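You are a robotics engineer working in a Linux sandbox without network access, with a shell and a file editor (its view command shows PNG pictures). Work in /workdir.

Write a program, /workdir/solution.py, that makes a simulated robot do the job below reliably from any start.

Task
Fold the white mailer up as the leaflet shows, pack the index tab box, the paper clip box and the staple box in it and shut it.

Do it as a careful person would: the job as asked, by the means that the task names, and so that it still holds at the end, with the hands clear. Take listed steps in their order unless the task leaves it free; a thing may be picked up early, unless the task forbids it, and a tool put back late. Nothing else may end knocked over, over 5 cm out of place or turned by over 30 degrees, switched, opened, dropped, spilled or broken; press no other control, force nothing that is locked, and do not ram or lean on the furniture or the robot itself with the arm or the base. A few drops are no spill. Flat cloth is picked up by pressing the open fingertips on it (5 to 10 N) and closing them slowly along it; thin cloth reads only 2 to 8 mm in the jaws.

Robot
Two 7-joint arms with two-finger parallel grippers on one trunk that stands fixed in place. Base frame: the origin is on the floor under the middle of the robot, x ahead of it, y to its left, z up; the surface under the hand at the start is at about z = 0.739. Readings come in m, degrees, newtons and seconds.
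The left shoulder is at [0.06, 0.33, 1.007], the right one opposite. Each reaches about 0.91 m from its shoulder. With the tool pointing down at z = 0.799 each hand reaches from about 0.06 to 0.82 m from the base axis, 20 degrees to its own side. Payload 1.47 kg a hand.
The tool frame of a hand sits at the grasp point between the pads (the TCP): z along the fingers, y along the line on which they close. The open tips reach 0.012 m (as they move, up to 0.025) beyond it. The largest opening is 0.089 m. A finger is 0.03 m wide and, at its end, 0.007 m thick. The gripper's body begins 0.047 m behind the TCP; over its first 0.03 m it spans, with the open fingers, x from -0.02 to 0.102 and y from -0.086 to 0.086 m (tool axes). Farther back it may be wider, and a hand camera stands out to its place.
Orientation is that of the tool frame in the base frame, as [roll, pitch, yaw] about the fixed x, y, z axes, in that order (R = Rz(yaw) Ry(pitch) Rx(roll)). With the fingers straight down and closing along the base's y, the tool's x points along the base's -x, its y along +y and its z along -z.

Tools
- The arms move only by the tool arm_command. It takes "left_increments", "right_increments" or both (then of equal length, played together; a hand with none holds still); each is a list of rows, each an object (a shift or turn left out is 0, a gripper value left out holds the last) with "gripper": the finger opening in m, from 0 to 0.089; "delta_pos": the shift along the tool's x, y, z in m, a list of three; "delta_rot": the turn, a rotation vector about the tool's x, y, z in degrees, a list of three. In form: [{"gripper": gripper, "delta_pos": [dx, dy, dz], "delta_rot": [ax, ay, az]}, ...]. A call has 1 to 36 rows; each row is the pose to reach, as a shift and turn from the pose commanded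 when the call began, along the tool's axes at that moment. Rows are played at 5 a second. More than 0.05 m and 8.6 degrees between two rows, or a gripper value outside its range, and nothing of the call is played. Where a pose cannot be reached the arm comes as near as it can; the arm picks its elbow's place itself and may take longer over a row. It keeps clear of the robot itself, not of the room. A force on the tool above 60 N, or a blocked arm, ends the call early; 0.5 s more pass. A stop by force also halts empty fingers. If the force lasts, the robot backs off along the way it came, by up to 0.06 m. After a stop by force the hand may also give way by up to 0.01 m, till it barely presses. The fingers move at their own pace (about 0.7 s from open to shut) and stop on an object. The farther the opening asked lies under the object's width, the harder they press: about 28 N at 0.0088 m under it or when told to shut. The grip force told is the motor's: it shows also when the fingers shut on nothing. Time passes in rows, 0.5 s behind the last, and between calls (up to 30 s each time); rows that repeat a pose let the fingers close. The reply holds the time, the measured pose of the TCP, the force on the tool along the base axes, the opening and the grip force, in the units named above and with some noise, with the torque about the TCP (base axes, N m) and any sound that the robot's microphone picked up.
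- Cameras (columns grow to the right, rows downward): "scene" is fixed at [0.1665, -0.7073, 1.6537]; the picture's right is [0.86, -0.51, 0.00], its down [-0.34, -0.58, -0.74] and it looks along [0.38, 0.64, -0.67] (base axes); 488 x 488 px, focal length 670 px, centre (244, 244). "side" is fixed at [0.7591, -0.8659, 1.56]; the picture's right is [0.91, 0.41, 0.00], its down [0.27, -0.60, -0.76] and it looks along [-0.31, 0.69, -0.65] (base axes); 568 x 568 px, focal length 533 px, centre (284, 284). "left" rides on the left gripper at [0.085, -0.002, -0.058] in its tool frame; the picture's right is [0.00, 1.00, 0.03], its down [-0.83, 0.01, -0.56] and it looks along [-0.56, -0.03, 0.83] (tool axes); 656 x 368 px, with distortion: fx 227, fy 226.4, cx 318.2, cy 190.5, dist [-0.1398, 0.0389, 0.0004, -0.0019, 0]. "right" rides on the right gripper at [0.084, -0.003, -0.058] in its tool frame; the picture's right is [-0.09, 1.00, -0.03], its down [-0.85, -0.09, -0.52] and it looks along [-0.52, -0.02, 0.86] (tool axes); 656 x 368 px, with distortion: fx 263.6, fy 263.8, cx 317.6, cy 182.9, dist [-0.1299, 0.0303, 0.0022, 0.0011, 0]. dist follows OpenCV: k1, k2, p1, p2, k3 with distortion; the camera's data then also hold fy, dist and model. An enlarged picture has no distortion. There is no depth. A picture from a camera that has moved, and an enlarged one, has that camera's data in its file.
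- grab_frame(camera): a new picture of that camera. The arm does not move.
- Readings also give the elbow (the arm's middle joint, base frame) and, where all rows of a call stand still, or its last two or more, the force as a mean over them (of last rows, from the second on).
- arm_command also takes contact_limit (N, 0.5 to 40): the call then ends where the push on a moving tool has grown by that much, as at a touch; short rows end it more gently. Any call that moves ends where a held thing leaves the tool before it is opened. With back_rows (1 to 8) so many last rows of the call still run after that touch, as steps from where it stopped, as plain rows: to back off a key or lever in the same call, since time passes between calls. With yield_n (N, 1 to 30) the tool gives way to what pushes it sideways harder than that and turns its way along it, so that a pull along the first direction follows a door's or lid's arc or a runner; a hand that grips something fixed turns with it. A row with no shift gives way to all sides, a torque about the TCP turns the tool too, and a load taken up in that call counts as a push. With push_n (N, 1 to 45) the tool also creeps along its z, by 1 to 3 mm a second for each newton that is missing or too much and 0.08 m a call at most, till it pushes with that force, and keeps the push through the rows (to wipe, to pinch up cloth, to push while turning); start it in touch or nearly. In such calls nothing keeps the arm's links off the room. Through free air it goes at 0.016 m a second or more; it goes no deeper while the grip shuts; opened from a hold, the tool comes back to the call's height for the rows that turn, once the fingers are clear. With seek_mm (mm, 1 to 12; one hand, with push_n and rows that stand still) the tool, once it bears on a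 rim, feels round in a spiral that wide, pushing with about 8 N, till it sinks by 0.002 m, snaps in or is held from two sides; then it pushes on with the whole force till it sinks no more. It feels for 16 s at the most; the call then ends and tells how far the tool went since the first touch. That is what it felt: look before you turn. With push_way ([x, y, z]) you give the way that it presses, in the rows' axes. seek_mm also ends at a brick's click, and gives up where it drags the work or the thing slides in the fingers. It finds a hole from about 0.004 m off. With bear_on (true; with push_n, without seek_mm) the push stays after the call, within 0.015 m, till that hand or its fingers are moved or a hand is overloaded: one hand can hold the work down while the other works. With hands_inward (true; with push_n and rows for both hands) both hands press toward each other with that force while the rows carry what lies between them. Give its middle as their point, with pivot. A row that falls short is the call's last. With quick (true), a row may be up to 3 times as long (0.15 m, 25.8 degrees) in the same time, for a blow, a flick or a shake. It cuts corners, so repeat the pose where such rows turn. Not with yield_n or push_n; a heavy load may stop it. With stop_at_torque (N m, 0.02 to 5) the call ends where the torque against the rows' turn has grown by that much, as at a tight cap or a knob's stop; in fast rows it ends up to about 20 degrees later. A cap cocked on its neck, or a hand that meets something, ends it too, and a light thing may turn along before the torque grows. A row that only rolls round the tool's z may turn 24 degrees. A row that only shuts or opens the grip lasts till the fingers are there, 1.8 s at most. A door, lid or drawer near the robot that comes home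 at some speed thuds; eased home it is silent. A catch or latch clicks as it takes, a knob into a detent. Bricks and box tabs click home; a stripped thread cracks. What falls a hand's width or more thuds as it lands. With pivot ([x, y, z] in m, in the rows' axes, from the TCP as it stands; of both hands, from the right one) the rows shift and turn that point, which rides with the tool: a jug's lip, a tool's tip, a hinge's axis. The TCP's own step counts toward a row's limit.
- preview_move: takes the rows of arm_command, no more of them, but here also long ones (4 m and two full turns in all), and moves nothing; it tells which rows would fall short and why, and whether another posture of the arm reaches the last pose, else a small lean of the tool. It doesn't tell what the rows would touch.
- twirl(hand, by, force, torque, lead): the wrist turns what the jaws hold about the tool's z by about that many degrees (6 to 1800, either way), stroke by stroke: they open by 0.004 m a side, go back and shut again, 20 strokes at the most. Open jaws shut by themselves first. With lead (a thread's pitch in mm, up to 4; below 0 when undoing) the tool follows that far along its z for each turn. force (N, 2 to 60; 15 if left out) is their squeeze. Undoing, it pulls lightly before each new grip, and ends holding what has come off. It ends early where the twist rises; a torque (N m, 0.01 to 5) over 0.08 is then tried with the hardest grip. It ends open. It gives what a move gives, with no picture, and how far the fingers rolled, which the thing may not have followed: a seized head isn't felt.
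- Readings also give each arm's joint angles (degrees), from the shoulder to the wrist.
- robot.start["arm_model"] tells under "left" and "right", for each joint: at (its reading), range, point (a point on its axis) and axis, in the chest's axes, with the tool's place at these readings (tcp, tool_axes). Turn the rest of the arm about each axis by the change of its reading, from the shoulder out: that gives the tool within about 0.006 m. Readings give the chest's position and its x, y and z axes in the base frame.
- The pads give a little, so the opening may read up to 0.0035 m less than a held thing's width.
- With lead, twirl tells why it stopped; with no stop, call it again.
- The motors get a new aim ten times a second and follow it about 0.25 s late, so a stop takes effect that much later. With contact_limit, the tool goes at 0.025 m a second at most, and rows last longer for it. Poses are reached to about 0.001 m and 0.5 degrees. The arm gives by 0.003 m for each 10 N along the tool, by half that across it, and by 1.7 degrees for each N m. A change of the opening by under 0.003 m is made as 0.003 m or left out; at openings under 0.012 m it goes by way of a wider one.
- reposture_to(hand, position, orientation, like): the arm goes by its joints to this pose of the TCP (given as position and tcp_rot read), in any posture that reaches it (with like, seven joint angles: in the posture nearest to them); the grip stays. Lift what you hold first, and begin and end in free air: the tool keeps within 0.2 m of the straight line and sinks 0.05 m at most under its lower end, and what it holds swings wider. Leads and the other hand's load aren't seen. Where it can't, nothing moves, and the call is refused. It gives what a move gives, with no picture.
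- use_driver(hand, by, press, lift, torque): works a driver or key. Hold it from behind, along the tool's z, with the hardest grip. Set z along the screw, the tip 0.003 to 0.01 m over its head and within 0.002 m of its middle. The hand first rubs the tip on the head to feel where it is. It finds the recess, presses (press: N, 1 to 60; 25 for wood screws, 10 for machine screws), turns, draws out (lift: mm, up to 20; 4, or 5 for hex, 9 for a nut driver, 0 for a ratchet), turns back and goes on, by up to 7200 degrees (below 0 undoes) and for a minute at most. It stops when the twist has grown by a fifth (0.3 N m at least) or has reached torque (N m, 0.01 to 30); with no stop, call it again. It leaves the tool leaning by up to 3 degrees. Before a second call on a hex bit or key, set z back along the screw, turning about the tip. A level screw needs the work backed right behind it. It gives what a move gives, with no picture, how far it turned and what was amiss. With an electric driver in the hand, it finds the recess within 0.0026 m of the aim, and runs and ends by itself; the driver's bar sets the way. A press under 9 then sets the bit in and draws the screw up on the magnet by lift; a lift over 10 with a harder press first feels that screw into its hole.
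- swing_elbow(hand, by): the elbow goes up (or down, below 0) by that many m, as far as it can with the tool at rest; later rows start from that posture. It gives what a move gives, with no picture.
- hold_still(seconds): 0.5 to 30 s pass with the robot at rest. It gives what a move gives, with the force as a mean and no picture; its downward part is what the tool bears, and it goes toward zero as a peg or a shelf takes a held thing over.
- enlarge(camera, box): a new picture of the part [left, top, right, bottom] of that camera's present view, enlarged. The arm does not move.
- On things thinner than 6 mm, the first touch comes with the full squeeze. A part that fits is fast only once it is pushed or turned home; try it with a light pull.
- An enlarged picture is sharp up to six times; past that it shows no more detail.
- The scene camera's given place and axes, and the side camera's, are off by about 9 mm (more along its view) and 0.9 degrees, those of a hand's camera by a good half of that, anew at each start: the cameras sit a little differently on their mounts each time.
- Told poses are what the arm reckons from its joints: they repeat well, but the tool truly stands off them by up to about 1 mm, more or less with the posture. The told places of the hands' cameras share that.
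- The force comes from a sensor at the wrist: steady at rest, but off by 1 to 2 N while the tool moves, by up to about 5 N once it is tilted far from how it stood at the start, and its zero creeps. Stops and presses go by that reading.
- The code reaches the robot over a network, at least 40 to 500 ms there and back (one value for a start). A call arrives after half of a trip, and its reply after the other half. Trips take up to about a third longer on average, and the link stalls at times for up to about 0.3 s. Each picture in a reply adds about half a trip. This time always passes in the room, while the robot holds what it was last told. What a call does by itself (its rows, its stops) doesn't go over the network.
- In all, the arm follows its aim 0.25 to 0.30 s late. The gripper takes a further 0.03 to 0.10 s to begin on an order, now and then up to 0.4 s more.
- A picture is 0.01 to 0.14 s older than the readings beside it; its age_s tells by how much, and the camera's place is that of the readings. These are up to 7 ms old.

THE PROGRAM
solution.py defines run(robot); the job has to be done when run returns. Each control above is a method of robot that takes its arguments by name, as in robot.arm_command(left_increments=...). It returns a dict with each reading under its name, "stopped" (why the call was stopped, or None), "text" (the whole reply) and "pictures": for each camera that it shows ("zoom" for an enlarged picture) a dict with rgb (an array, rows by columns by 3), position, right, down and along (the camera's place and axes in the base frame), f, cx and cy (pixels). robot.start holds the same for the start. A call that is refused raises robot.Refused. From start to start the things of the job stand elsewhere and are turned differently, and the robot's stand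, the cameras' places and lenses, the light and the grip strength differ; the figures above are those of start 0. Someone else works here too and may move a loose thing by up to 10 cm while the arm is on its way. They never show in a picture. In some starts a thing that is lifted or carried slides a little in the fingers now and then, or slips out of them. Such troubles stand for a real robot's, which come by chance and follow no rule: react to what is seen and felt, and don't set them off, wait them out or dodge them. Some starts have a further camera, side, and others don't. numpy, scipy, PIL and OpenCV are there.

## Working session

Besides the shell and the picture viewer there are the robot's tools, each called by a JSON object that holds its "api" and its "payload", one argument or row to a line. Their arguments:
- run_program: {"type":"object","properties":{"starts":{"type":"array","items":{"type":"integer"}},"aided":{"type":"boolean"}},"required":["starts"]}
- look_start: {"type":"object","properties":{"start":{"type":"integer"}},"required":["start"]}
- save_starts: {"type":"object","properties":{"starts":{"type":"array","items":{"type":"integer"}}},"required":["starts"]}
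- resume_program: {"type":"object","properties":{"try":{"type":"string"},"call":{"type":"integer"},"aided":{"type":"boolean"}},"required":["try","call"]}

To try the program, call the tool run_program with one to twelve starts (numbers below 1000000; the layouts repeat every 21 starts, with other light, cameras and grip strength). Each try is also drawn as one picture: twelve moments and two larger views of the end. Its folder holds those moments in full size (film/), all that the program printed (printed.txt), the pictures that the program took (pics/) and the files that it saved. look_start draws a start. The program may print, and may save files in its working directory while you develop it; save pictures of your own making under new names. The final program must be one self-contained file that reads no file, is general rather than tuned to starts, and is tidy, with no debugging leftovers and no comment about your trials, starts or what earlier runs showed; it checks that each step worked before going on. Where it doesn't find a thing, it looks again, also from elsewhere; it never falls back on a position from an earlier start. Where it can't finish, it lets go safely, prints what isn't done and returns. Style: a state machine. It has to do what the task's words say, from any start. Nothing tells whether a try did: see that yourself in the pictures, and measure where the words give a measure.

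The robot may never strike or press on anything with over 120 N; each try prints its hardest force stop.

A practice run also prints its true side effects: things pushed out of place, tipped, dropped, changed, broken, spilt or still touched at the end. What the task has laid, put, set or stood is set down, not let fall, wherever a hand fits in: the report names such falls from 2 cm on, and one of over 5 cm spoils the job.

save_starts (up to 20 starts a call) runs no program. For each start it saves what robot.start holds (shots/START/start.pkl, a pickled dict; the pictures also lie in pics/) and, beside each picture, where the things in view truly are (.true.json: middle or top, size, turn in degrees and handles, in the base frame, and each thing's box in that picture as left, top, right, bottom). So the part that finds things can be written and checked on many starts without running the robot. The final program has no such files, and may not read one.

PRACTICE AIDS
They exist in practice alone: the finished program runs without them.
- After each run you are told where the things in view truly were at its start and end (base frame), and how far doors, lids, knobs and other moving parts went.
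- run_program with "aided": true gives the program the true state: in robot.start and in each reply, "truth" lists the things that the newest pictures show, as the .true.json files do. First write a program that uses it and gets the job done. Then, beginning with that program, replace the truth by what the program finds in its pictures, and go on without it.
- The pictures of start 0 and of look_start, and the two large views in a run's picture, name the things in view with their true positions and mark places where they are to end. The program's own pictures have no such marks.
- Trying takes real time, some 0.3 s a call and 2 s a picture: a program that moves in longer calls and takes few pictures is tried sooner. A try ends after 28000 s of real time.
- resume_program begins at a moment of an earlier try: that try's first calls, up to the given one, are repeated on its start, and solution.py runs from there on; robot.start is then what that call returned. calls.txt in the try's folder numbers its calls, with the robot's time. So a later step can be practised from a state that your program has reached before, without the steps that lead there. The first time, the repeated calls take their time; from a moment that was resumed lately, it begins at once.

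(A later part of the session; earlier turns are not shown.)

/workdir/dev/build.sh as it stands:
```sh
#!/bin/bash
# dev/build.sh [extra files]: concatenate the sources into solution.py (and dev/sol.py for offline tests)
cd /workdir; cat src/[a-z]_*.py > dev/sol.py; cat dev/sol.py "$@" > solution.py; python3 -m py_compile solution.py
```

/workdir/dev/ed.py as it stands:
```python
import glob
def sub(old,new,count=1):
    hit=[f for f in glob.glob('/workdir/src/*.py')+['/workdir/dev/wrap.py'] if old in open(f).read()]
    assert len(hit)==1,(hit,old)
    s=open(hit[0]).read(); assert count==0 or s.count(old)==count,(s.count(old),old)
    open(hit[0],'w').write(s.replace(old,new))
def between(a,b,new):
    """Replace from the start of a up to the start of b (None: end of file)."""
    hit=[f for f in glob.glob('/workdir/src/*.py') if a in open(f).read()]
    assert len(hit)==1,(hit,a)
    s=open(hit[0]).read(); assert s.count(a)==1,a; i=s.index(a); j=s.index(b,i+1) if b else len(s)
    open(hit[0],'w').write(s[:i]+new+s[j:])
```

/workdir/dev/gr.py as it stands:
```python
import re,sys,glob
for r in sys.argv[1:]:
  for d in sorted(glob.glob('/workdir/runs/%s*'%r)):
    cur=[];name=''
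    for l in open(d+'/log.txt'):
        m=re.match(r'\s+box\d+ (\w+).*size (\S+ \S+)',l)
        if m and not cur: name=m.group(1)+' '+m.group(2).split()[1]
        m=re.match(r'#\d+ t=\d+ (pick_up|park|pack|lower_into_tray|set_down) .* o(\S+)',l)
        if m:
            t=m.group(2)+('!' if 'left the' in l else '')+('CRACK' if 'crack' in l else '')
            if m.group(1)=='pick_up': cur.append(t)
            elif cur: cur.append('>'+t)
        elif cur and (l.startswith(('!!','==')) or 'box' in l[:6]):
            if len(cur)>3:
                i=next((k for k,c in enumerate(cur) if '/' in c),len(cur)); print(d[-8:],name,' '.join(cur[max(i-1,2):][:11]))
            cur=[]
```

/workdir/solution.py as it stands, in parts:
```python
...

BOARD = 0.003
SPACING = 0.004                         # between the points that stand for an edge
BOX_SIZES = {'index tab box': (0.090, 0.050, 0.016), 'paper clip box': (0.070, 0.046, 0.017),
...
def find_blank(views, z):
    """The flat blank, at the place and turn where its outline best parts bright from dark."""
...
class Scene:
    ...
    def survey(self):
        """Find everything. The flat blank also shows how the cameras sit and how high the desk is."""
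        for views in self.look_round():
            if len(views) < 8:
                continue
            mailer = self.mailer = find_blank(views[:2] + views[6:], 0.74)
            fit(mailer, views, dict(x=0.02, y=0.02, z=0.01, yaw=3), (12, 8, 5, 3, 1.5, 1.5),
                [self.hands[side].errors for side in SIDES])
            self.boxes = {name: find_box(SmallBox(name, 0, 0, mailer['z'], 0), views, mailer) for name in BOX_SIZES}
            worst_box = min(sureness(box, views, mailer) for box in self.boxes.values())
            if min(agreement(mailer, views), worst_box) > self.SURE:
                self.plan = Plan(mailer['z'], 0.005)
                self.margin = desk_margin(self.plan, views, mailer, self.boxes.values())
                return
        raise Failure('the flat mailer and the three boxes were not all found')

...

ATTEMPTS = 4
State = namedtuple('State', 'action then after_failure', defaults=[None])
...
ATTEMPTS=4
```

```bash
cd /workdir && cp -r src bak/src_110; for s in 240 224 245; do echo "-- $s"; awk '/^== lift the back/{on=1} /^== fold the back/{on=0} on' runs/110_start$s/log.txt | grep -E 'pry |!!|look' | cut -c1-120; done; grep -B3 '^!!' runs/110_start245/log.txt | cut -c1-200; python3 dev/gr.py 110 | grep stapl | cut -c1-130
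```

```text
-- 240
  look20 0.93 err(-0.8 -0.4 0.3) 
#160 t=238 pry R(-93.1 170.5 0.8) F(-1 5 2) o81.2/3  |
#161 t=238 pry R(-92.7 169.5 0.5) F(-2 9 2) o82.1/5  |
#162 t=240 pry R(-92.9 170.8 0.0) F(-1 3 4) o79.6/3 stopped in row 1 (right hand): the held thing left the tool |
#163 t=241 pry R(-93.2 169.8 0.3) F(-3 11 4) o81.2/6  |
#164 t=243 pry R(-93.6 171.1 3.1) F(0 2 0) o79.2/1 stopped in row 2 (right hand): the held thing left the tool |
#165 t=244 pry R(-93.2 170.2 5.2) F(-4 8 0) o80.5/4  |
#166 t=245 pry R(-93.8 164.6 37.9) F(-4 8 1) o80.5/5  | lid=8 w-=2 back=9
#167 t=246 pry R(-92.0 152.2 64.9) F(1 1 -0) o78.8  | lid=0 back=-0
#168 t=248 pry R(-97.5 101.7 122.8) F(1 0 0) o78.8  |
#169 t=250 pry R(-92.6 180.5 93.9) F(0 1 0) o78.8  |
  look21 0.85 err(1.3 -2.3 -0.2) 
  look22 0.86 err(0.6 -2.6 0.1) 
!! FAILURE lift the back wall : it has slipped off the finger
  look23 0.89 err(-0.3 -3.1 0.2) 
  look24 0.93 err(-0.6 -0.8 0.2) 
  look25 0.90 err(-1.2 -0.7 0.3) 
#212 t=318 pry R(-92.9 170.2 0.6) F(0 5 2) o80.8/2  |
#213 t=319 pry R(-92.7 169.5 0.5) F(-2 9 2) o81.5/5  |
#214 t=320 pry R(-92.7 169.6 0.5) F(-2 9 2) o81.5/5  |
#215 t=321 pry R(-92.8 169.8 5.5) F(-2 7 -0) o81.2/4  |
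#216 t=323 pry R(-93.3 164.7 36.9) F(-3 7 1) o81.2/4  | lid=8 back=9
#217 t=324 pry R(-94.0 155.1 61.1) F(-3 8 2) o81.5/5  | lid=14 back=15
#218 t=326 pry R(-97.4 102.0 122.1) F(-0 0 -0) o79.6  | lid=2 back=1
#219 t=328 pry R(-93.6 180.1 93.0) F(0 0 0) o79.6  |
  look26 0.87 err(1.0 -2.2 -0.1) 
  look27 0.87 err(-0.0 -2.3 0.3) 
!! FAILURE lift the back wall : it has slipped off the finger
  look28 0.90 err(-0.7 -2.9 0.2) 
  look29 0.93 err(-0.4 -0.9 0.3) 
  look30 0.91 err(-1.2 -0.6 0.5) 
#262 t=399 pry R(-92.2 170.8 0.7) F(-1 6 6) o78.8/6  |
#263 t=400 pry R(-92.0 170.5 0.7) F(-1 12 4) o79.6/7  |
#264 t=401 pry R(-92.0 170.7 0.7) F(-3 9 4) o79.2/7  |
#265 t=402 pry R(-92.2 170.9 3.5) F(-2 6 0) o77.9/4  |
#266 t=404 pry R(-92.4 164.6 37.4) F(-2 5 0) o79.6/3  | lid=10 back=9
#267 t=405 pry R(-93.1 154.5 61.3) F(-1 6 2) o79.9/4  | lid=17 back=15
#268 t=407 pry R(-96.9 103.1 121.2) F(1 3 1) o79.2/1  | lid=22 back=42
#269 t=409 pry R(-92.5 179.3 92.4) F(0 0 1) o78.8  | lid=7 back=13
  look31 0.85 err(0.8 -2.3 -0.0) 
  look32 0.87 err(0.0 -2.3 0.3) 
-- 224
  look24 0.88 err(0.3 0.3 0.3) 
#199 t=258 pry R(-92.1 172.0 -0.9) F(-0 6 3) o82.5/3  |
#200 t=258 pry R(-92.7 170.4 -0.9) F(-2 9 1) o82.8/5  |
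#201 t=259 pry R(-92.7 170.3 -0.9) F(-2 8 2) o82.8/4  |
#202 t=261 pry R(-93.1 170.6 2.6) F(-0 1 0) o80.8/1 stopped in row 2 (right hand): the held thing left the tool |
#203 t=262 pry R(-92.9 169.1 4.5) F(-3 9 0) o82.8/4  | back=2
#204 t=263 pry R(-93.2 163.9 37.4) F(-4 8 1) o82.8/5  | back=9 w-=2 lid=8
#205 t=264 pry R(-94.1 154.8 62.0) F(-3 7 2) o82.5/4  | back=16 w-=4 lid=14
#206 t=266 pry R(-97.0 103.6 125.1) F(-1 4 4) o82.1/3  | back=45
#207 t=268 pry R(-93.0 180.6 93.5) F(0 -0 0) o80.4  | back=14 w-=1 lid=1
  look25 0.83 err(1.2 0.1 -0.4) 
  look26 0.84 err(1.0 0.9 -0.4) 
-- 245
  look22 0.93 err(-2.2 -0.7 0.2) 
#183 t=272 pry R(-93.0 169.9 0.3) F(-1 4 1) o80.8/2  |
#184 t=273 pry R(-93.1 167.3 1.1) F(-4 6 0) o81.2/2  | x=540
#185 t=274 pry R(-93.1 165.7 1.0) F(-3 7 1) o81.2/4  | x=542 y=-7
#186 t=275 pry R(-93.3 166.3 4.6) F(-1 1 -0) o80.5 stopped in row 2 (right hand): the held thing left the tool |
#187 t=276 pry R(-93.3 165.1 5.1) F(-4 7 -1) o81.5/3  |
#188 t=278 pry R(-93.3 159.7 36.6) F(-3 7 0) o81.5/4  | lid=8 back=9
#189 t=279 pry R(-93.9 150.4 61.1) F(-4 7 0) o81.5/4  | w-=2 lid=14 back=15
#190 t=281 pry R(-97.1 101.1 119.3) F(-0 3 0) o80.8/2  | lid=30 back=34
#191 t=283 pry R(-92.5 175.3 91.7) F(-0 0 -1) o80.1  | lid=10 back=9
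  look23 0.90 err(-0.3 -0.9 -0.3) 
  look24 0.91 err(-0.4 -0.4 -0.4) 
  look25 0.93 err(-0.6 -0.3 -0.3) 
#455 t=731 pick_up R(-417.4 -265.1 5.8) F(-1 -0 -0) o48.3/18  |
#456 t=732 pick_up R(-417.5 -265.4 40.2) F(-1 -0 -1) o48.3/18  | pap(703 -418 788 y-5 t0)
#457 t=736 lower_into_tray R(-37.2 -154.5 40.7) F(-1 -1 0) o46.9 stopped in row 14 (right hand): the held thing left the tool | pap(620 -128 754 y-1 t0)
!! FAILURE pack the paper clip box : the box has slipped out of the fingers
start222 stapl -0.6 40.1 39.6/2 39.6/3 39.6/2 39.6/2 39.6/2 >39.6/2 >39.6/2 >39.6/2 >39.6/2 >39.6/2
start224 stapl 0.0 37.2 36.5/1 36.5/1 36.5/2 36.5/1 36.5/2 36.5/4 36.5/3 >36.5/3 >36.5/3 >36.5/3
start227 stapl -0.0 70.8 69.9/1 69.9 69.9/1 69.9/2 69.9/3 69.9/2 69.9/2 >69.9/2 >69.9/2 >69.9/2
start227 stapl -0.6 40.7 40.5/1 40.5 40.5/2 40.5/3 40.5/2 40.5/3 40.5/2 >40.5/3 >40.5/2 >40.5/3
start228 stapl -0.5 37.2 36.7/1 36.7 36.7/1 36.7/2 36.7/5 36.7/4 >36.7/5 >36.7/5 >36.7/5 >46.5
start228 stapl -0.4 37.2 36.7/1 36.7 36.7/1 36.7/3 36.7/2 36.7/4 36.7/4 >36.7/3 >36.7/3 >36.7/4
start240 stapl 0.1 39.2 38.9/2 38.9/3 38.9/3 38.9/6 38.9/5 >38.9/6 >38.9/6 >38.9/6 >38.9/5 >38.9/6
start245 stapl 0.0 36.4 36.4/2 36.4/2 36.4/3 36.4/3 36.4/3 >36.4/3 >36.4/3 >36.4/3 >36.4/3 >36.4/4
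```

```bash
cd /workdir
cat > /tmp/e3.py <<'EOF'
from ed import *
sub('ATTEMPTS = 4','ATTEMPTS = 6')
sub("find_blank(views[:2] + views[6:], 0.74)","find_blank(views[:2] + views[6:], ROUGH_DESK_HEIGHT)")
sub("BOARD = 0.003\n","ROUGH_DESK_HEIGHT = 0.74                # where the search begins; the true height is seen and then felt\nBOARD = 0.003\n")
EOF
dev/py /tmp/e3.py; dev/build.sh; tail -22 solution.py; grep -n -E "open\(|pickle|truth|log\(" solution.py; md5sum solution.py
```

```text
}


def run(robot):
    hands = Hands(robot)
    scene = Scene(hands)
    state, failures, upset = 'find the things', Counter(), False
    while state:
        try:
            if upset and state != 'find the things':
                scene.find_again()
            STATES[state].action(scene, hands)
            state, upset = STATES[state].then, False
        except (Failure, robot.Refused) as trouble:
            print('Could not %s: %s.' % (state, trouble))
            hands.let_go()
            failures[state] += 1
            if failures[state] == ATTEMPTS:
                print('Not done: %s.' % ', '.join(list(STATES)[list(STATES).index(state):]))
                return
            state, upset = STATES[state].after_failure or state, True
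    print('The mailer is folded, packed and shut.')
529:        red, green, blue = cv2.split(np.log(cv2.GaussianBlur(rgb, (0, 0), 1.2)))
736:        red, shown = plan.lay_out(view, np.log(cv2.blur(view.picture['rgb'][..., 0] + np.float32(20), (3, 3))))
a60ca85edbc3e9150689da991503e996  solution.py
```

{"api": "run_program", "payload": {
  "starts": [20,300,301,302,303,304,305,306,307,308]
}}

```text
start 20: the program ran to its end; ended at 820 s after 542 calls; force stops 0; side effects: none; picture: runs/111_start20/film.png
truly, at the start (base frame, m): white mailer middle [0.521, -0.136, 0.736], turned -18.0 degrees; index tab box middle [0.574, 0.359, 0.743], turned -19.0 degrees; white mailer inside top [0.522, -0.133, 0.737], turned -18.0 degrees; paper clip box middle [0.725, -0.318, 0.743], turned 169.0 degrees; staple box middle [0.437, -0.296, 0.742], turned -51.0 degrees; white mailer left lid wing middle [0.473, 0.059, 0.736], turned to 0.0 degrees (shut 90.0, open 0.0); white mailer front wall middle [0.494, -0.218, 0.736], turned to 0.0 degrees (shut 90.0, open 0.0); white mailer left back ear middle [0.439, -0.02, 0.736], turned to 0.0 degrees (shut 90.0, open 0.0); white mailer tuck flap middle [0.598, 0.104, 0.736], turned to -0.0 degrees (shut 90.0, open 0.0); white mailer right front ear middle [0.603, -0.252, 0.736], turned to -0.0 degrees (shut 90.0, open 0.0); white mailer lid middle [0.573, 0.027, 0.736], turned to -0.0 degrees (shut 90.0, open 0.0); white mailer left front ear middle [0.386, -0.182, 0.736], turned to -0.0 degrees (shut 90.0, open 0.0); white mailer right outer wall middle [0.641, -0.175, 0.736], turned to -0.0 degrees (shut 90.0, open 0.0); white mailer back wall middle [0.547, -0.054, 0.736], turned to -0.0 degrees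 (shut 90.0, open 0.0); white mailer left outer wall middle [0.401, -0.098, 0.736], turned to -0.0 degrees (shut 90.0, open 0.0); white mailer left wall top middle [0.367, -0.087, 0.736], turned to 0.0 degrees (shut 90.0, open 0.0)
truly, at the end (base frame, m): white mailer middle [0.431, -0.001, 0.736], turned 89.0 degrees; index tab box middle [0.429, -0.002, 0.746], turned -2.0 degrees; white mailer inside top [0.427, -0.001, 0.737], turned 89.0 degrees; paper clip box middle [0.427, -0.001, 0.763], turned 178.0 degrees; staple box middle [0.427, 0.0, 0.779], turned -2.0 degrees; white mailer left wall top middle [0.429, -0.091, 0.801], turned to 93.8 degrees (shut 90.0, open 0.0); white mailer right wall top middle [0.433, 0.089, 0.801], turned to 92.7 degrees (shut 90.0, open 0.0); white mailer left front ear middle [0.459, -0.092, 0.767], turned to 89.5 degrees (shut 90.0, open 0.0); white mailer right front ear middle [0.463, 0.089, 0.767], turned to 89.5 degrees (shut 90.0, open 0.0); white mailer left outer wall middle [0.429, -0.094, 0.769], turned to 89.6 degrees (shut 90.0, open 0.0); white mailer right outer wall middle [0.433, 0.093, 0.769], turned to 89.6 degrees (shut 90.0, open 0.0); white mailer left inner wall middle [0.429, -0.087, 0.769], turned to 85.6 degrees (shut 90.0, open 0.0); white mailer left lid wing middle [0.427, -0.083, 0.775], turned to 89.0 degrees (shut 90.0, open 0.0); white mailer right inner wall middle [0.433, 0.086, 0.769], turned to 86.7 degrees (shut 90.0, open 0.0); white mailer right lid wing middle [0.431, 0.082, 0.775], turned to 89.1 degrees (shut 90.0, open 0.0); white mailer left back ear middle [0.399, -0.09, 0.767], turned to 89.5 degrees (shut 90.0, open 0.0)
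truly, parts that move: white mailer left lid wing turns from 90 (shut) to 0 (open) degrees: 0 at the start, 0 to 97.4 on the way, 89 at the end; white mailer front wall turns from 90 (shut) to 0 (open) degrees: 0 at the start, 0 to 141.6 on the way, 89.3 at the end; white mailer left back ear turns from 90 (shut) to 0 (open) degrees: 0 at the start, -12.8 to 171.4 on the way, 89.5 at the end; white mailer tuck flap turns from 90 (shut) to 0 (open) degrees: -0 at the start, -1.6 to 106.4 on the way, 88.1 at the end; white mailer right front ear turns from 90 (shut) to 0 (open) degrees: -0 at the start, -10.2 to 172 on the way, 89.5 at the end; white mailer lid turns from 90 (shut) to 0 (open) degrees: -0 at the start, -8.7 to 91.4 on the way, 91.4 at the end; white mailer left front ear turns from 90 (shut) to 0 (open) degrees: -0 at the start, -10.2 to 172 on the way, 89.5 at the end; white mailer right outer wall turns from 90 (shut) to 0 (open) degrees: -0 at the start, -8.5 to 90.4 on the way, 89.6 at the end
The mailer is folded, packed and shut.

start 300: the program ran to its end; ended at 823 s after 554 calls; force stops 0; side effects: none; picture: runs/111_start300/film.png
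truly, at the start (base frame, m): white mailer middle [0.647, -0.03, 0.738], turned 45.0 degrees; index tab box middle [0.669, 0.376, 0.745], turned 28.0 degrees; white mailer inside top [0.644, -0.027, 0.74], turned 45.0 degrees; paper clip box middle [0.615, -0.296, 0.745], turned 93.0 degrees; staple box middle [0.747, -0.183, 0.745], turned 16.0 degrees; white mailer left front ear middle [0.627, -0.171, 0.738], turned to -0.0 degrees (shut 90.0, open 0.0); white mailer left inner wall middle [0.508, -0.17, 0.738], turned to 0.0 degrees (shut 90.0, open 0.0); white mailer left wall top middle [0.532, -0.145, 0.738], turned to 0.0 degrees (shut 90.0, open 0.0); white mailer left outer wall middle [0.558, -0.119, 0.738], turned to -0.0 degrees (shut 90.0, open 0.0); white mailer tuck flap middle [0.467, 0.148, 0.738], turned to -0.0 degrees (shut 90.0, open 0.0); white mailer front wall middle [0.708, -0.091, 0.738], turned to 0.0 degrees (shut 90.0, open 0.0); white mailer lid middle [0.525, 0.091, 0.738], turned to -0.0 degrees (shut 90.0, open 0.0); white mailer left lid wing middle [0.45, 0.016, 0.738], turned to 0.0 degrees (shut 90.0, open 0.0); white mailer left back ear middle [0.506, -0.051, 0.738], turned to 0.0 degrees (shut 90.0, open 0.0); white mailer right lid wing middle [0.6, 0.166, 0.738], turned to 0.0 degrees (shut 90.0, open 0.0); white mailer back wall middle [0.585, 0.031, 0.738], turned to -0.0 degrees (shut 90.0, open 0.0)
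truly, at the end (base frame, m): white mailer middle [0.44, -0.004, 0.738], turned 89.0 degrees; index tab box middle [0.438, -0.005, 0.748], turned -1.0 degrees; white mailer inside top [0.436, -0.004, 0.74], turned 89.0 degrees; paper clip box middle [0.438, -0.004, 0.764], turned -1.0 degrees; staple box middle [0.436, -0.004, 0.78], turned -2.0 degrees; white mailer left wall top middle [0.438, -0.094, 0.803], turned to 94.7 degrees (shut 90.0, open 0.0); white mailer right wall top middle [0.441, 0.086, 0.803], turned to 92.9 degrees (shut 90.0, open 0.0); white mailer left front ear middle [0.469, -0.095, 0.77], turned to 89.5 degrees (shut 90.0, open 0.0); white mailer right front ear middle [0.472, 0.086, 0.77], turned to 89.5 degrees (shut 90.0, open 0.0); white mailer left outer wall middle [0.438, -0.097, 0.771], turned to 89.6 degrees (shut 90.0, open 0.0); white mailer right outer wall middle [0.441, 0.09, 0.771], turned to 89.6 degrees (shut 90.0, open 0.0); white mailer left inner wall middle [0.438, -0.09, 0.771], turned to 85.0 degrees (shut 90.0, open 0.0); white mailer left lid wing middle [0.437, -0.086, 0.777], turned to 88.7 degrees (shut 90.0, open 0.0); white mailer right inner wall middle [0.441, 0.082, 0.771], turned to 86.4 degrees (shut 90.0, open 0.0); white mailer right lid wing middle [0.44, 0.078, 0.777], turned to 89.1 degrees (shut 90.0, open 0.0); white mailer left back ear middle [0.409, -0.094, 0.769], turned to 89.5 degrees (shut 90.0, open 0.0)
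truly, parts that move: white mailer left front ear turns from 90 (shut) to 0 (open) degrees: -0 at the start, -19.7 to 172 on the way, 89.5 at the end; white mailer left inner wall turns from 90 (shut) to 0 (open) degrees: 0 at the start, 0 to 107.7 on the way, 85 at the end; white mailer left wall top turns from 90 (shut) to 0 (open) degrees: 0 at the start, 0 to 99.4 on the way, 94.7 at the end; white mailer left outer wall turns from 90 (shut) to 0 (open) degrees: -0 at the start, -0.1 to 90.5 on the way, 89.6 at the end; white mailer tuck flap turns from 90 (shut) to 0 (open) degrees: -0 at the start, -1.8 to 112.2 on the way, 88.2 at the end; white mailer front wall turns from 90 (shut) to 0 (open) degrees: 0 at the start, 0 to 145.2 on the way, 89.2 at the end; white mailer lid turns from 90 (shut) to 0 (open) degrees: -0 at the start, -7.8 to 91.4 on the way, 91.4 at the end; white mailer left lid wing turns from 90 (shut) to 0 (open) degrees: 0 at the start, 0 to 97.2 on the way, 88.7 at the end
The mailer is folded, packed and shut.

start 301: the program ran to its end; ended at 971 s after 598 calls; force stops 0; side effects: none; picture: runs/111_start301/film.png
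truly, at the start (base frame, m): white mailer middle [0.493, -0.097, 0.738], turned 2.0 degrees; index tab box middle [0.63, -0.316, 0.745], turned -8.0 degrees; white mailer inside top [0.493, -0.093, 0.74], turned 2.0 degrees; paper clip box middle [0.85, -0.167, 0.745], turned -2.0 degrees; staple box middle [0.713, 0.242, 0.745], turned -103.0 degrees; white mailer lid middle [0.487, 0.074, 0.738], turned to -0.0 degrees (shut 90.0, open 0.0); white mailer tuck flap middle [0.485, 0.155, 0.738], turned to -0.0 degrees (shut 90.0, open 0.0); white mailer left lid wing middle [0.381, 0.071, 0.738], turned to 0.0 degrees (shut 90.0, open 0.0); white mailer left front ear middle [0.382, -0.186, 0.738], turned to -0.0 degrees (shut 90.0, open 0.0); white mailer back wall middle [0.49, -0.011, 0.738], turned to -0.0 degrees (shut 90.0, open 0.0); white mailer front wall middle [0.496, -0.183, 0.738], turned to 0.0 degrees (shut 90.0, open 0.0); white mailer left back ear middle [0.376, -0.016, 0.738], turned to 0.0 degrees (shut 90.0, open 0.0); white mailer right lid wing middle [0.593, 0.078, 0.738], turned to 0.0 degrees (shut 90.0, open 0.0); white mailer left outer wall middle [0.367, -0.101, 0.738], turned to -0.0 degrees (shut 90.0, open 0.0); white mailer left wall top middle [0.331, -0.103, 0.738], turned to 0.0 degrees (shut 90.0, open 0.0); white mailer left inner wall middle [0.296, -0.104, 0.738], turned to 0.0 degrees (shut 90.0, open 0.0)
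truly, at the end (base frame, m): white mailer middle [0.441, -0.002, 0.738], turned 90.0 degrees; index tab box middle [0.437, -0.002, 0.748], turned -1.0 degrees; white mailer inside top [0.437, -0.001, 0.74], turned 90.0 degrees; paper clip box middle [0.436, -0.001, 0.764], turned 0.0 degrees; staple box middle [0.437, -0.002, 0.78], turned 180.0 degrees; white mailer left wall top middle [0.441, -0.092, 0.803], turned to 93.1 degrees (shut 90.0, open 0.0); white mailer right wall top middle [0.442, 0.089, 0.803], turned to 92.3 degrees (shut 90.0, open 0.0); white mailer left front ear middle [0.472, -0.092, 0.77], turned to 89.6 degrees (shut 90.0, open 0.0); white mailer right front ear middle [0.472, 0.089, 0.77], turned to 89.5 degrees (shut 90.0, open 0.0); white mailer left outer wall middle [0.441, -0.095, 0.771], turned to 89.6 degrees (shut 90.0, open 0.0); white mailer right outer wall middle [0.442, 0.092, 0.771], turned to 89.6 degrees (shut 90.0, open 0.0); white mailer left inner wall middle [0.441, -0.088, 0.771], turned to 86.3 degrees (shut 90.0, open 0.0); white mailer left lid wing middle [0.44, -0.084, 0.777], turned to 89.0 degrees (shut 90.0, open 0.0); white mailer right inner wall middle [0.442, 0.085, 0.771], turned to 87.0 degrees (shut 90.0, open 0.0); white mailer right lid wing middle [0.44, 0.081, 0.777], turned to 89.1 degrees (shut 90.0, open 0.0); white mailer left back ear middle [0.412, -0.092, 0.769], turned to 89.5 degrees (shut 90.0, open 0.0)
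truly, parts that move: white mailer lid turns from 90 (shut) to 0 (open) degrees: -0 at the start, -7.9 to 91.4 on the way, 91.4 at the end; white mailer tuck flap turns from 90 (shut) to 0 (open) degrees: -0 at the start, -1.8 to 112.9 on the way, 88.2 at the end; white mailer left lid wing turns from 90 (shut) to 0 (open) degrees: 0 at the start, 0 to 97.2 on the way, 89 at the end; white mailer left front ear turns from 90 (shut) to 0 (open) degrees: -0 at the start, -17.5 to 172 on the way, 89.6 at the end; white mailer back wall turns from 90 (shut) to 0 (open) degrees: -0 at the start, -0 to 145.2 on the way, 91.2 at the end; white mailer front wall turns from 90 (shut) to 0 (open) degrees: 0 at the start, 0 to 144.3 on the way, 89.2 at the end; white mailer left back ear turns from 90 (shut) to 0 (open) degrees: 0 at the start, -20.7 to 169.2 on the way, 89.5 at the end; white mailer right lid wing turns from 90 (shut) to 0 (open) degrees: 0 at the start, -0.1 to 97 on the way, 89.1 at the end
Could not lift the back wall: it has slipped off the finger.
The mailer is folded, packed and shut.

start 302: the program ran to its end; ended at 716 s after 514 calls; force stops 0; side effects: none; picture: runs/111_start302/film.png
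truly, at the start (base frame, m): white mailer middle [0.546, -0.181, 0.748], turned 82.0 degrees; index tab box middle [0.637, 0.094, 0.754], turned -111.0 degrees; white mailer inside top [0.543, -0.18, 0.749], turned 82.0 degrees; paper clip box middle [0.684, -0.465, 0.756], turned -133.0 degrees; staple box middle [0.59, -0.49, 0.755], turned 149.0 degrees; white mailer right back ear middle [0.478, -0.056, 0.748], turned to 0.0 degrees (shut 90.0, open 0.0); white mailer right lid wing middle [0.391, -0.052, 0.748], turned to 0.0 degrees (shut 90.0, open 0.0); white mailer right outer wall middle [0.564, -0.056, 0.748], turned to -0.0 degrees (shut 90.0, open 0.0); white mailer right wall top middle [0.569, -0.02, 0.748], turned to 0.0 degrees (shut 90.0, open 0.0); white mailer right inner wall middle [0.574, 0.015, 0.748], turned to 0.0 degrees (shut 90.0, open 0.0); white mailer back wall middle [0.461, -0.169, 0.748], turned to -0.0 degrees (shut 90.0, open 0.0); white mailer lid middle [0.377, -0.157, 0.748], turned to -0.0 degrees (shut 90.0, open 0.0); white mailer right front ear middle [0.647, -0.08, 0.748], turned to -0.0 degrees (shut 90.0, open 0.0); white mailer tuck flap middle [0.296, -0.146, 0.748], turned to -0.0 degrees (shut 90.0, open 0.0); white mailer left inner wall middle [0.519, -0.376, 0.748], turned to 0.0 degrees (shut 90.0, open 0.0); white mailer front wall middle [0.632, -0.192, 0.748], turned to 0.0 degrees (shut 90.0, open 0.0)
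truly, at the end (base frame, m): white mailer middle [0.435, 0.001, 0.748], turned 88.0 degrees; index tab box middle [0.434, 0.001, 0.757], turned -2.0 degrees; white mailer inside top [0.431, 0.001, 0.749], turned 88.0 degrees; paper clip box middle [0.429, 0.001, 0.774], turned 178.0 degrees; white mailer left wall top middle [0.432, -0.09, 0.813], turned to 93.8 degrees (shut 90.0, open 0.0); white mailer right wall top middle [0.437, 0.091, 0.813], turned to 92.9 degrees (shut 90.0, open 0.0); white mailer left front ear middle [0.462, -0.09, 0.779], turned to 89.5 degrees (shut 90.0, open 0.0); white mailer right front ear middle [0.468, 0.09, 0.779], turned to 89.5 degrees (shut 90.0, open 0.0); white mailer left outer wall middle [0.432, -0.093, 0.781], turned to 89.6 degrees (shut 90.0, open 0.0); white mailer right outer wall middle [0.438, 0.094, 0.781], turned to 89.6 degrees (shut 90.0, open 0.0); white mailer left inner wall middle [0.432, -0.086, 0.781], turned to 85.6 degrees (shut 90.0, open 0.0); white mailer left lid wing middle [0.43, -0.082, 0.787], turned to 89.0 degrees (shut 90.0, open 0.0); white mailer right inner wall middle [0.437, 0.087, 0.781], turned to 86.5 degrees (shut 90.0, open 0.0); white mailer right lid wing middle [0.436, 0.083, 0.787], turned to 89.1 degrees (shut 90.0, open 0.0); white mailer left back ear middle [0.402, -0.089, 0.779], turned to 89.5 degrees (shut 90.0, open 0.0); white mailer right back ear middle [0.408, 0.092, 0.779], turned to 89.5 degrees (shut 90.0, open 0.0)
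truly, parts that move: white mailer right back ear turns from 90 (shut) to 0 (open) degrees: 0 at the start, -18.4 to 155.1 on the way, 89.5 at the end; white mailer right lid wing turns from 90 (shut) to 0 (open) degrees: 0 at the start, -0.2 to 97.4 on the way, 89.1 at the end; white mailer right outer wall turns from 90 (shut) to 0 (open) degrees: -0 at the start, -0.3 to 90.4 on the way, 89.6 at the end; white mailer right wall top turns from 90 (shut) to 0 (open) degrees: 0 at the start, 0 to 99.2 on the way, 92.9 at the end; white mailer right inner wall turns from 90 (shut) to 0 (open) degrees: 0 at the start, 0 to 108.5 on the way, 86.5 at the end; white mailer back wall turns from 90 (shut) to 0 (open) degrees: -0 at the start, -0 to 144.4 on the way, 91.2 at the end; white mailer lid turns from 90 (shut) to 0 (open) degrees: -0 at the start, -8.5 to 91.4 on the way, 91.4 at the end; white mailer right front ear turns from 90 (shut) to 0 (open) degrees: -0 at the start, -17.6 to 172 on the way, 89.5 at the end
The mailer is folded, packed and shut.

start 303: the program ran to its end; ended at 859 s after 615 calls; force stops 0; side effects: none; picture: runs/111_start303/film.png
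truly, at the start (base frame, m): white mailer middle [0.578, -0.143, 0.743], turned 47.0 degrees; index tab box middle [0.784, -0.352, 0.749], turned -36.0 degrees; white mailer inside top [0.575, -0.141, 0.744], turned 47.0 degrees; paper clip box middle [0.814, -0.194, 0.75], turned 1.0 degrees; staple box middle [0.688, 0.257, 0.749], turned 69.0 degrees; white mailer left inner wall middle [0.443, -0.287, 0.743], turned to 0.0 degrees (shut 90.0, open 0.0); white mailer left wall top middle [0.467, -0.261, 0.743], turned to 0.0 degrees (shut 90.0, open 0.0); white mailer left front ear middle [0.562, -0.285, 0.743], turned to -0.0 degrees (shut 90.0, open 0.0); white mailer left outer wall middle [0.492, -0.235, 0.743], turned to -0.0 degrees (shut 90.0, open 0.0); white mailer right lid wing middle [0.525, 0.051, 0.743], turned to 0.0 degrees (shut 90.0, open 0.0); white mailer tuck flap middle [0.394, 0.03, 0.743], turned to -0.0 degrees (shut 90.0, open 0.0); white mailer lid middle [0.453, -0.026, 0.743], turned to -0.0 degrees (shut 90.0, open 0.0); white mailer left back ear middle [0.438, -0.168, 0.743], turned to 0.0 degrees (shut 90.0, open 0.0); white mailer right back ear middle [0.594, -0.002, 0.743], turned to 0.0 degrees (shut 90.0, open 0.0); white mailer back wall middle [0.515, -0.084, 0.743], turned to -0.0 degrees (shut 90.0, open 0.0); white mailer front wall middle [0.641, -0.203, 0.743], turned to 0.0 degrees (shut 90.0, open 0.0)
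truly, at the end (base frame, m): white mailer middle [0.437, 0.001, 0.743], turned 90.0 degrees; index tab box middle [0.432, 0.0, 0.752], turned 180.0 degrees; white mailer inside top [0.433, 0.001, 0.744], turned 90.0 degrees; paper clip box middle [0.434, 0.001, 0.77], turned -1.0 degrees; staple box middle [0.435, 0.0, 0.787], turned 0.0 degrees; white mailer left wall top middle [0.437, -0.089, 0.807], turned to 93.8 degrees (shut 90.0, open 0.0); white mailer right wall top middle [0.437, 0.091, 0.807], turned to 92.9 degrees (shut 90.0, open 0.0); white mailer left front ear middle [0.468, -0.089, 0.774], turned to 89.5 degrees (shut 90.0, open 0.0); white mailer right front ear middle [0.468, 0.091, 0.774], turned to 89.5 degrees (shut 90.0, open 0.0); white mailer left outer wall middle [0.437, -0.093, 0.775], turned to 89.6 degrees (shut 90.0, open 0.0); white mailer right outer wall middle [0.437, 0.094, 0.775], turned to 89.6 degrees (shut 90.0, open 0.0); white mailer left inner wall middle [0.437, -0.085, 0.775], turned to 85.7 degrees (shut 90.0, open 0.0); white mailer left lid wing middle [0.436, -0.081, 0.781], turned to 89.0 degrees (shut 90.0, open 0.0); white mailer right inner wall middle [0.437, 0.087, 0.775], turned to 86.5 degrees (shut 90.0, open 0.0); white mailer right lid wing middle [0.436, 0.083, 0.781], turned to 89.1 degrees (shut 90.0, open 0.0); white mailer left back ear middle [0.408, -0.089, 0.773], turned to 89.5 degrees (shut 90.0, open 0.0)
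truly, parts that move: white mailer left inner wall turns from 90 (shut) to 0 (open) degrees: 0 at the start, 0 to 110.4 on the way, 85.7 at the end; white mailer left wall top turns from 90 (shut) to 0 (open) degrees: 0 at the start, 0 to 99.2 on the way, 93.8 at the end; white mailer left front ear turns from 90 (shut) to 0 (open) degrees: -0 at the start, -14.7 to 172 on the way, 89.5 at the end; white mailer left outer wall turns from 90 (shut) to 0 (open) degrees: -0 at the start, -0.1 to 90.4 on the way, 89.6 at the end; white mailer right lid wing turns from 90 (shut) to 0 (open) degrees: 0 at the start, 0 to 97.5 on the way, 89.1 at the end; white mailer tuck flap turns from 90 (shut) to 0 (open) degrees: -0 at the start, -1.8 to 113.1 on the way, 88.2 at the end; white mailer lid turns from 90 (shut) to 0 (open) degrees: -0 at the start, -8.8 to 91.4 on the way, 91.4 at the end; white mailer left back ear turns from 90 (shut) to 0 (open) degrees: 0 at the start, -17.9 to 168.7 on the way, 89.5 at the end
Could not lift the back wall: it has slipped off the finger.
Could not pack the paper clip box: the box has slipped out of the fingers.
The mailer is folded, packed and shut.

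start 304: the program ran to its end; ended at 999 s after 642 calls; force stops 0; side effects: none; picture: runs/111_start304/film.png
truly, at the start (base frame, m): white mailer middle [0.519, 0.037, 0.746], turned 1.0 degrees; index tab box middle [0.798, -0.237, 0.753], turned -95.0 degrees; white mailer inside top [0.519, 0.041, 0.748], turned 1.0 degrees; paper clip box middle [0.622, 0.343, 0.754], turned 101.0 degrees; staple box middle [0.659, -0.111, 0.753], turned 19.0 degrees; white mailer front wall middle [0.521, -0.05, 0.746], turned to 0.0 degrees (shut 90.0, open 0.0); white mailer left lid wing middle [0.408, 0.205, 0.746], turned to 0.0 degrees (shut 90.0, open 0.0); white mailer right front ear middle [0.635, -0.046, 0.746], turned to -0.0 degrees (shut 90.0, open 0.0); white mailer left back ear middle [0.403, 0.119, 0.746], turned to 0.0 degrees (shut 90.0, open 0.0); white mailer lid middle [0.514, 0.208, 0.746], turned to -0.0 degrees (shut 90.0, open 0.0); white mailer back wall middle [0.516, 0.123, 0.746], turned to -0.0 degrees (shut 90.0, open 0.0); white mailer tuck flap middle [0.512, 0.289, 0.746], turned to -0.0 degrees (shut 90.0, open 0.0); white mailer left outer wall middle [0.393, 0.033, 0.746], turned to -0.0 degrees (shut 90.0, open 0.0); white mailer left front ear middle [0.407, -0.051, 0.746], turned to -0.0 degrees (shut 90.0, open 0.0); white mailer left wall top middle [0.357, 0.032, 0.746], turned to 0.0 degrees (shut 90.0, open 0.0); white mailer left inner wall middle [0.322, 0.032, 0.746], turned to 0.0 degrees (shut 90.0, open 0.0)
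truly, at the end (base frame, m): white mailer middle [0.433, 0.0, 0.746], turned 88.0 degrees; index tab box middle [0.43, 0.0, 0.756], turned 178.0 degrees; white mailer inside top [0.429, 0.0, 0.748], turned 88.0 degrees; paper clip box middle [0.43, 0.0, 0.773], turned 178.0 degrees; staple box middle [0.429, -0.001, 0.789], turned -2.0 degrees; white mailer left wall top middle [0.431, -0.09, 0.811], turned to 93.8 degrees (shut 90.0, open 0.0); white mailer right wall top middle [0.436, 0.09, 0.811], turned to 92.3 degrees (shut 90.0, open 0.0); white mailer left front ear middle [0.461, -0.091, 0.778], turned to 89.5 degrees (shut 90.0, open 0.0); white mailer right front ear middle [0.466, 0.089, 0.778], turned to 89.5 degrees (shut 90.0, open 0.0); white mailer left outer wall middle [0.431, -0.093, 0.779], turned to 89.6 degrees (shut 90.0, open 0.0); white mailer right outer wall middle [0.436, 0.094, 0.779], turned to 89.6 degrees (shut 90.0, open 0.0); white mailer left inner wall middle [0.431, -0.086, 0.779], turned to 85.6 degrees (shut 90.0, open 0.0); white mailer left lid wing middle [0.43, -0.082, 0.785], turned to 89.0 degrees (shut 90.0, open 0.0); white mailer right inner wall middle [0.435, 0.086, 0.779], turned to 87.1 degrees (shut 90.0, open 0.0); white mailer right lid wing middle [0.434, 0.082, 0.785], turned to 89.1 degrees (shut 90.0, open 0.0); white mailer left back ear middle [0.401, -0.089, 0.777], turned to 89.5 degrees (shut 90.0, open 0.0)
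truly, parts that move: white mailer front wall turns from 90 (shut) to 0 (open) degrees: 0 at the start, 0 to 141.5 on the way, 89.2 at the end; white mailer left lid wing turns from 90 (shut) to 0 (open) degrees: 0 at the start, -3.1 to 97.1 on the way, 89 at the end; white mailer right front ear turns from 90 (shut) to 0 (open) degrees: -0 at the start, -10.3 to 172 on the way, 89.5 at the end; white mailer left back ear turns from 90 (shut) to 0 (open) degrees: 0 at the start, -15 to 169.5 on the way, 89.5 at the end; white mailer lid turns from 90 (shut) to 0 (open) degrees: -0 at the start, -9 to 91.4 on the way, 91.4 at the end; white mailer back wall turns from 90 (shut) to 0 (open) degrees: -0 at the start, -0 to 143.3 on the way, 91.2 at the end; white mailer tuck flap turns from 90 (shut) to 0 (open) degrees: -0 at the start, -1.6 to 106.8 on the way, 88.2 at the end; white mailer left outer wall turns from 90 (shut) to 0 (open) degrees: -0 at the start, -0.1 to 90.5 on the way, 89.6 at the end
Could not lock the first side: the mailer is not seen as it should be.
The mailer is folded, packed and shut.

start 305: the program ran to its end; ended at 879 s after 570 calls; force stops 0; side effects: none; picture: runs/111_start305/film.png
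truly, at the start (base frame, m): white mailer middle [0.624, 0.21, 0.739], turned 63.0 degrees; index tab box middle [0.808, 0.156, 0.745], turned 106.0 degrees; white mailer inside top [0.62, 0.212, 0.74], turned 63.0 degrees; paper clip box middle [0.517, -0.147, 0.746], turned -44.0 degrees; staple box middle [0.758, 0.005, 0.745], turned -167.0 degrees; white mailer left inner wall middle [0.533, 0.035, 0.739], turned to 0.0 degrees (shut 90.0, open 0.0); white mailer tuck flap middle [0.4, 0.326, 0.739], turned to -0.0 degrees (shut 90.0, open 0.0); white mailer left wall top middle [0.549, 0.066, 0.739], turned to 0.0 degrees (shut 90.0, open 0.0); white mailer left lid wing middle [0.423, 0.195, 0.739], turned to 0.0 degrees (shut 90.0, open 0.0); white mailer lid middle [0.472, 0.289, 0.739], turned to -0.0 degrees (shut 90.0, open 0.0); white mailer left outer wall middle [0.566, 0.098, 0.739], turned to -0.0 degrees (shut 90.0, open 0.0); white mailer left back ear middle [0.496, 0.148, 0.739], turned to 0.0 degrees (shut 90.0, open 0.0); white mailer back wall middle [0.547, 0.25, 0.739], turned to -0.0 degrees (shut 90.0, open 0.0); white mailer right lid wing middle [0.52, 0.383, 0.739], turned to 0.0 degrees (shut 90.0, open 0.0); white mailer left front ear middle [0.647, 0.069, 0.739], turned to -0.0 degrees (shut 90.0, open 0.0); white mailer right back ear middle [0.601, 0.35, 0.739], turned to 0.0 degrees (shut 90.0, open 0.0)
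truly, at the end (base frame, m): white mailer middle [0.437, 0.0, 0.739], turned 89.0 degrees; index tab box middle [0.436, 0.001, 0.748], turned 179.0 degrees; white mailer inside top [0.433, 0.0, 0.74], turned 89.0 degrees; paper clip box middle [0.433, -0.001, 0.765], turned -2.0 degrees; staple box middle [0.433, -0.001, 0.781], turned 178.0 degrees; white mailer left wall top middle [0.435, -0.09, 0.804], turned to 93.8 degrees (shut 90.0, open 0.0); white mailer right wall top middle [0.438, 0.09, 0.804], turned to 93.1 degrees (shut 90.0, open 0.0); white mailer left front ear middle [0.465, -0.091, 0.77], turned to 89.5 degrees (shut 90.0, open 0.0); white mailer right front ear middle [0.469, 0.089, 0.77], turned to 89.5 degrees (shut 90.0, open 0.0); white mailer left outer wall middle [0.435, -0.094, 0.772], turned to 89.6 degrees (shut 90.0, open 0.0); white mailer right outer wall middle [0.438, 0.093, 0.772], turned to 89.6 degrees (shut 90.0, open 0.0); white mailer left inner wall middle [0.435, -0.086, 0.771], turned to 85.6 degrees (shut 90.0, open 0.0); white mailer left lid wing middle [0.434, -0.082, 0.778], turned to 89.0 degrees (shut 90.0, open 0.0); white mailer right inner wall middle [0.438, 0.086, 0.772], turned to 86.3 degrees (shut 90.0, open 0.0); white mailer right lid wing middle [0.437, 0.082, 0.778], turned to 89.1 degrees (shut 90.0, open 0.0); white mailer left back ear middle [0.405, -0.09, 0.77], turned to 89.5 degrees (shut 90.0, open 0.0)
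truly, parts that move: white mailer left inner wall turns from 90 (shut) to 0 (open) degrees: 0 at the start, 0 to 109.4 on the way, 85.6 at the end; white mailer tuck flap turns from 90 (shut) to 0 (open) degrees: -0 at the start, -1.8 to 110.4 on the way, 88.2 at the end; white mailer left wall top turns from 90 (shut) to 0 (open) degrees: 0 at the start, 0 to 99.1 on the way, 93.8 at the end; white mailer left lid wing turns from 90 (shut) to 0 (open) degrees: 0 at the start, 0 to 97.6 on the way, 89 at the end; white mailer lid turns from 90 (shut) to 0 (open) degrees: -0 at the start, -8.5 to 91.4 on the way, 91.4 at the end; white mailer left outer wall turns from 90 (shut) to 0 (open) degrees: -0 at the start, -0.1 to 90.5 on the way, 89.6 at the end; white mailer left back ear turns from 90 (shut) to 0 (open) degrees: 0 at the start, -22 to 169.5 on the way, 89.5 at the end; white mailer back wall turns from 90 (shut) to 0 (open) degrees: -0 at the start, -0 to 145.7 on the way, 91.2 at the end
The mailer is folded, packed and shut.

start 306: the program ran to its end; ended at 1025 s after 637 calls; force stops 0; side effects: none; picture: runs/111_start306/film.png
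truly, at the start (base frame, m): white mailer middle [0.513, 0.039, 0.737], turned -90.0 degrees; index tab box middle [0.878, -0.277, 0.743], turned -166.0 degrees; white mailer inside top [0.517, 0.039, 0.739], turned -90.0 degrees; paper clip box middle [0.651, -0.209, 0.744], turned 108.0 degrees; staple box middle [0.388, 0.296, 0.744], turned -135.0 degrees; white mailer left front ear middle [0.428, 0.153, 0.737], turned to -0.0 degrees (shut 90.0, open 0.0); white mailer left outer wall middle [0.513, 0.165, 0.737], turned to -0.0 degrees (shut 90.0, open 0.0); white mailer left wall top middle [0.513, 0.201, 0.737], turned to 0.0 degrees (shut 90.0, open 0.0); white mailer left inner wall middle [0.513, 0.236, 0.737], turned to 0.0 degrees (shut 90.0, open 0.0); white mailer front wall middle [0.427, 0.039, 0.737], turned to 0.0 degrees (shut 90.0, open 0.0); white mailer left back ear middle [0.598, 0.152, 0.737], turned to 0.0 degrees (shut 90.0, open 0.0); white mailer back wall middle [0.599, 0.039, 0.737], turned to -0.0 degrees (shut 90.0, open 0.0); white mailer right inner wall middle [0.513, -0.158, 0.737], turned to 0.0 degrees (shut 90.0, open 0.0); white mailer right wall top middle [0.513, -0.123, 0.737], turned to 0.0 degrees (shut 90.0, open 0.0); white mailer right front ear middle [0.428, -0.075, 0.737], turned to -0.0 degrees (shut 90.0, open 0.0); white mailer right outer wall middle [0.513, -0.087, 0.737], turned to -0.0 degrees (shut 90.0, open 0.0)
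truly, at the end (base frame, m): white mailer middle [0.433, 0.001, 0.737], turned 89.0 degrees; index tab box middle [0.431, 0.001, 0.746], turned 179.0 degrees; white mailer inside top [0.429, 0.001, 0.739], turned 89.0 degrees; paper clip box middle [0.428, 0.001, 0.762], turned -1.0 degrees; staple box middle [0.431, 0.001, 0.779], turned 179.0 degrees; white mailer right wall top middle [0.434, 0.091, 0.802], turned to 92.8 degrees (shut 90.0, open 0.0); white mailer left wall top middle [0.431, -0.089, 0.802], turned to 94.2 degrees (shut 90.0, open 0.0); white mailer right front ear middle [0.464, 0.091, 0.769], turned to 89.5 degrees (shut 90.0, open 0.0); white mailer left front ear middle [0.462, -0.09, 0.769], turned to 89.7 degrees (shut 90.0, open 0.0); white mailer right outer wall middle [0.434, 0.094, 0.77], turned to 89.6 degrees (shut 90.0, open 0.0); white mailer left outer wall middle [0.431, -0.093, 0.77], turned to 89.6 degrees (shut 90.0, open 0.0); white mailer right inner wall middle [0.434, 0.087, 0.77], turned to 86.6 degrees (shut 90.0, open 0.0); white mailer right lid wing middle [0.433, 0.083, 0.776], turned to 89.1 degrees (shut 90.0, open 0.0); white mailer left inner wall middle [0.431, -0.085, 0.77], turned to 85.2 degrees (shut 90.0, open 0.0); white mailer left lid wing middle [0.43, -0.081, 0.776], turned to 89.0 degrees (shut 90.0, open 0.0); white mailer right back ear middle [0.404, 0.091, 0.768], turned to 89.5 degrees (shut 90.0, open 0.0)
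truly, parts that move: white mailer left front ear turns from 90 (shut) to 0 (open) degrees: -0 at the start, -14.5 to 172 on the way, 89.7 at the end; white mailer left outer wall turns from 90 (shut) to 0 (open) degrees: -0 at the start, -0.1 to 90.4 on the way, 89.6 at the end; white mailer left wall top turns from 90 (shut) to 0 (open) degrees: 0 at the start, 0 to 98.4 on the way, 94.2 at the end; white mailer left inner wall turns from 90 (shut) to 0 (open) degrees: 0 at the start, 0 to 107.2 on the way, 85.2 at the end; white mailer front wall turns from 90 (shut) to 0 (open) degrees: 0 at the start, 0 to 143.4 on the way, 89.2 at the end; white mailer left back ear turns from 90 (shut) to 0 (open) degrees: 0 at the start, -16.6 to 170.8 on the way, 89.5 at the end; white mailer back wall turns from 90 (shut) to 0 (open) degrees: -0 at the start, -0 to 143.7 on the way, 91.2 at the end; white mailer right inner wall turns from 90 (shut) to 0 (open) degrees: 0 at the start, 0 to 108.5 on the way, 86.6 at the end
Could not lift the back wall: it has slipped off the finger.
The mailer is folded, packed and shut.

start 307: the program ran to its end; ended at 790 s after 566 calls; force stops 0; side effects: kit staples broken; picture: runs/111_start307/film.png
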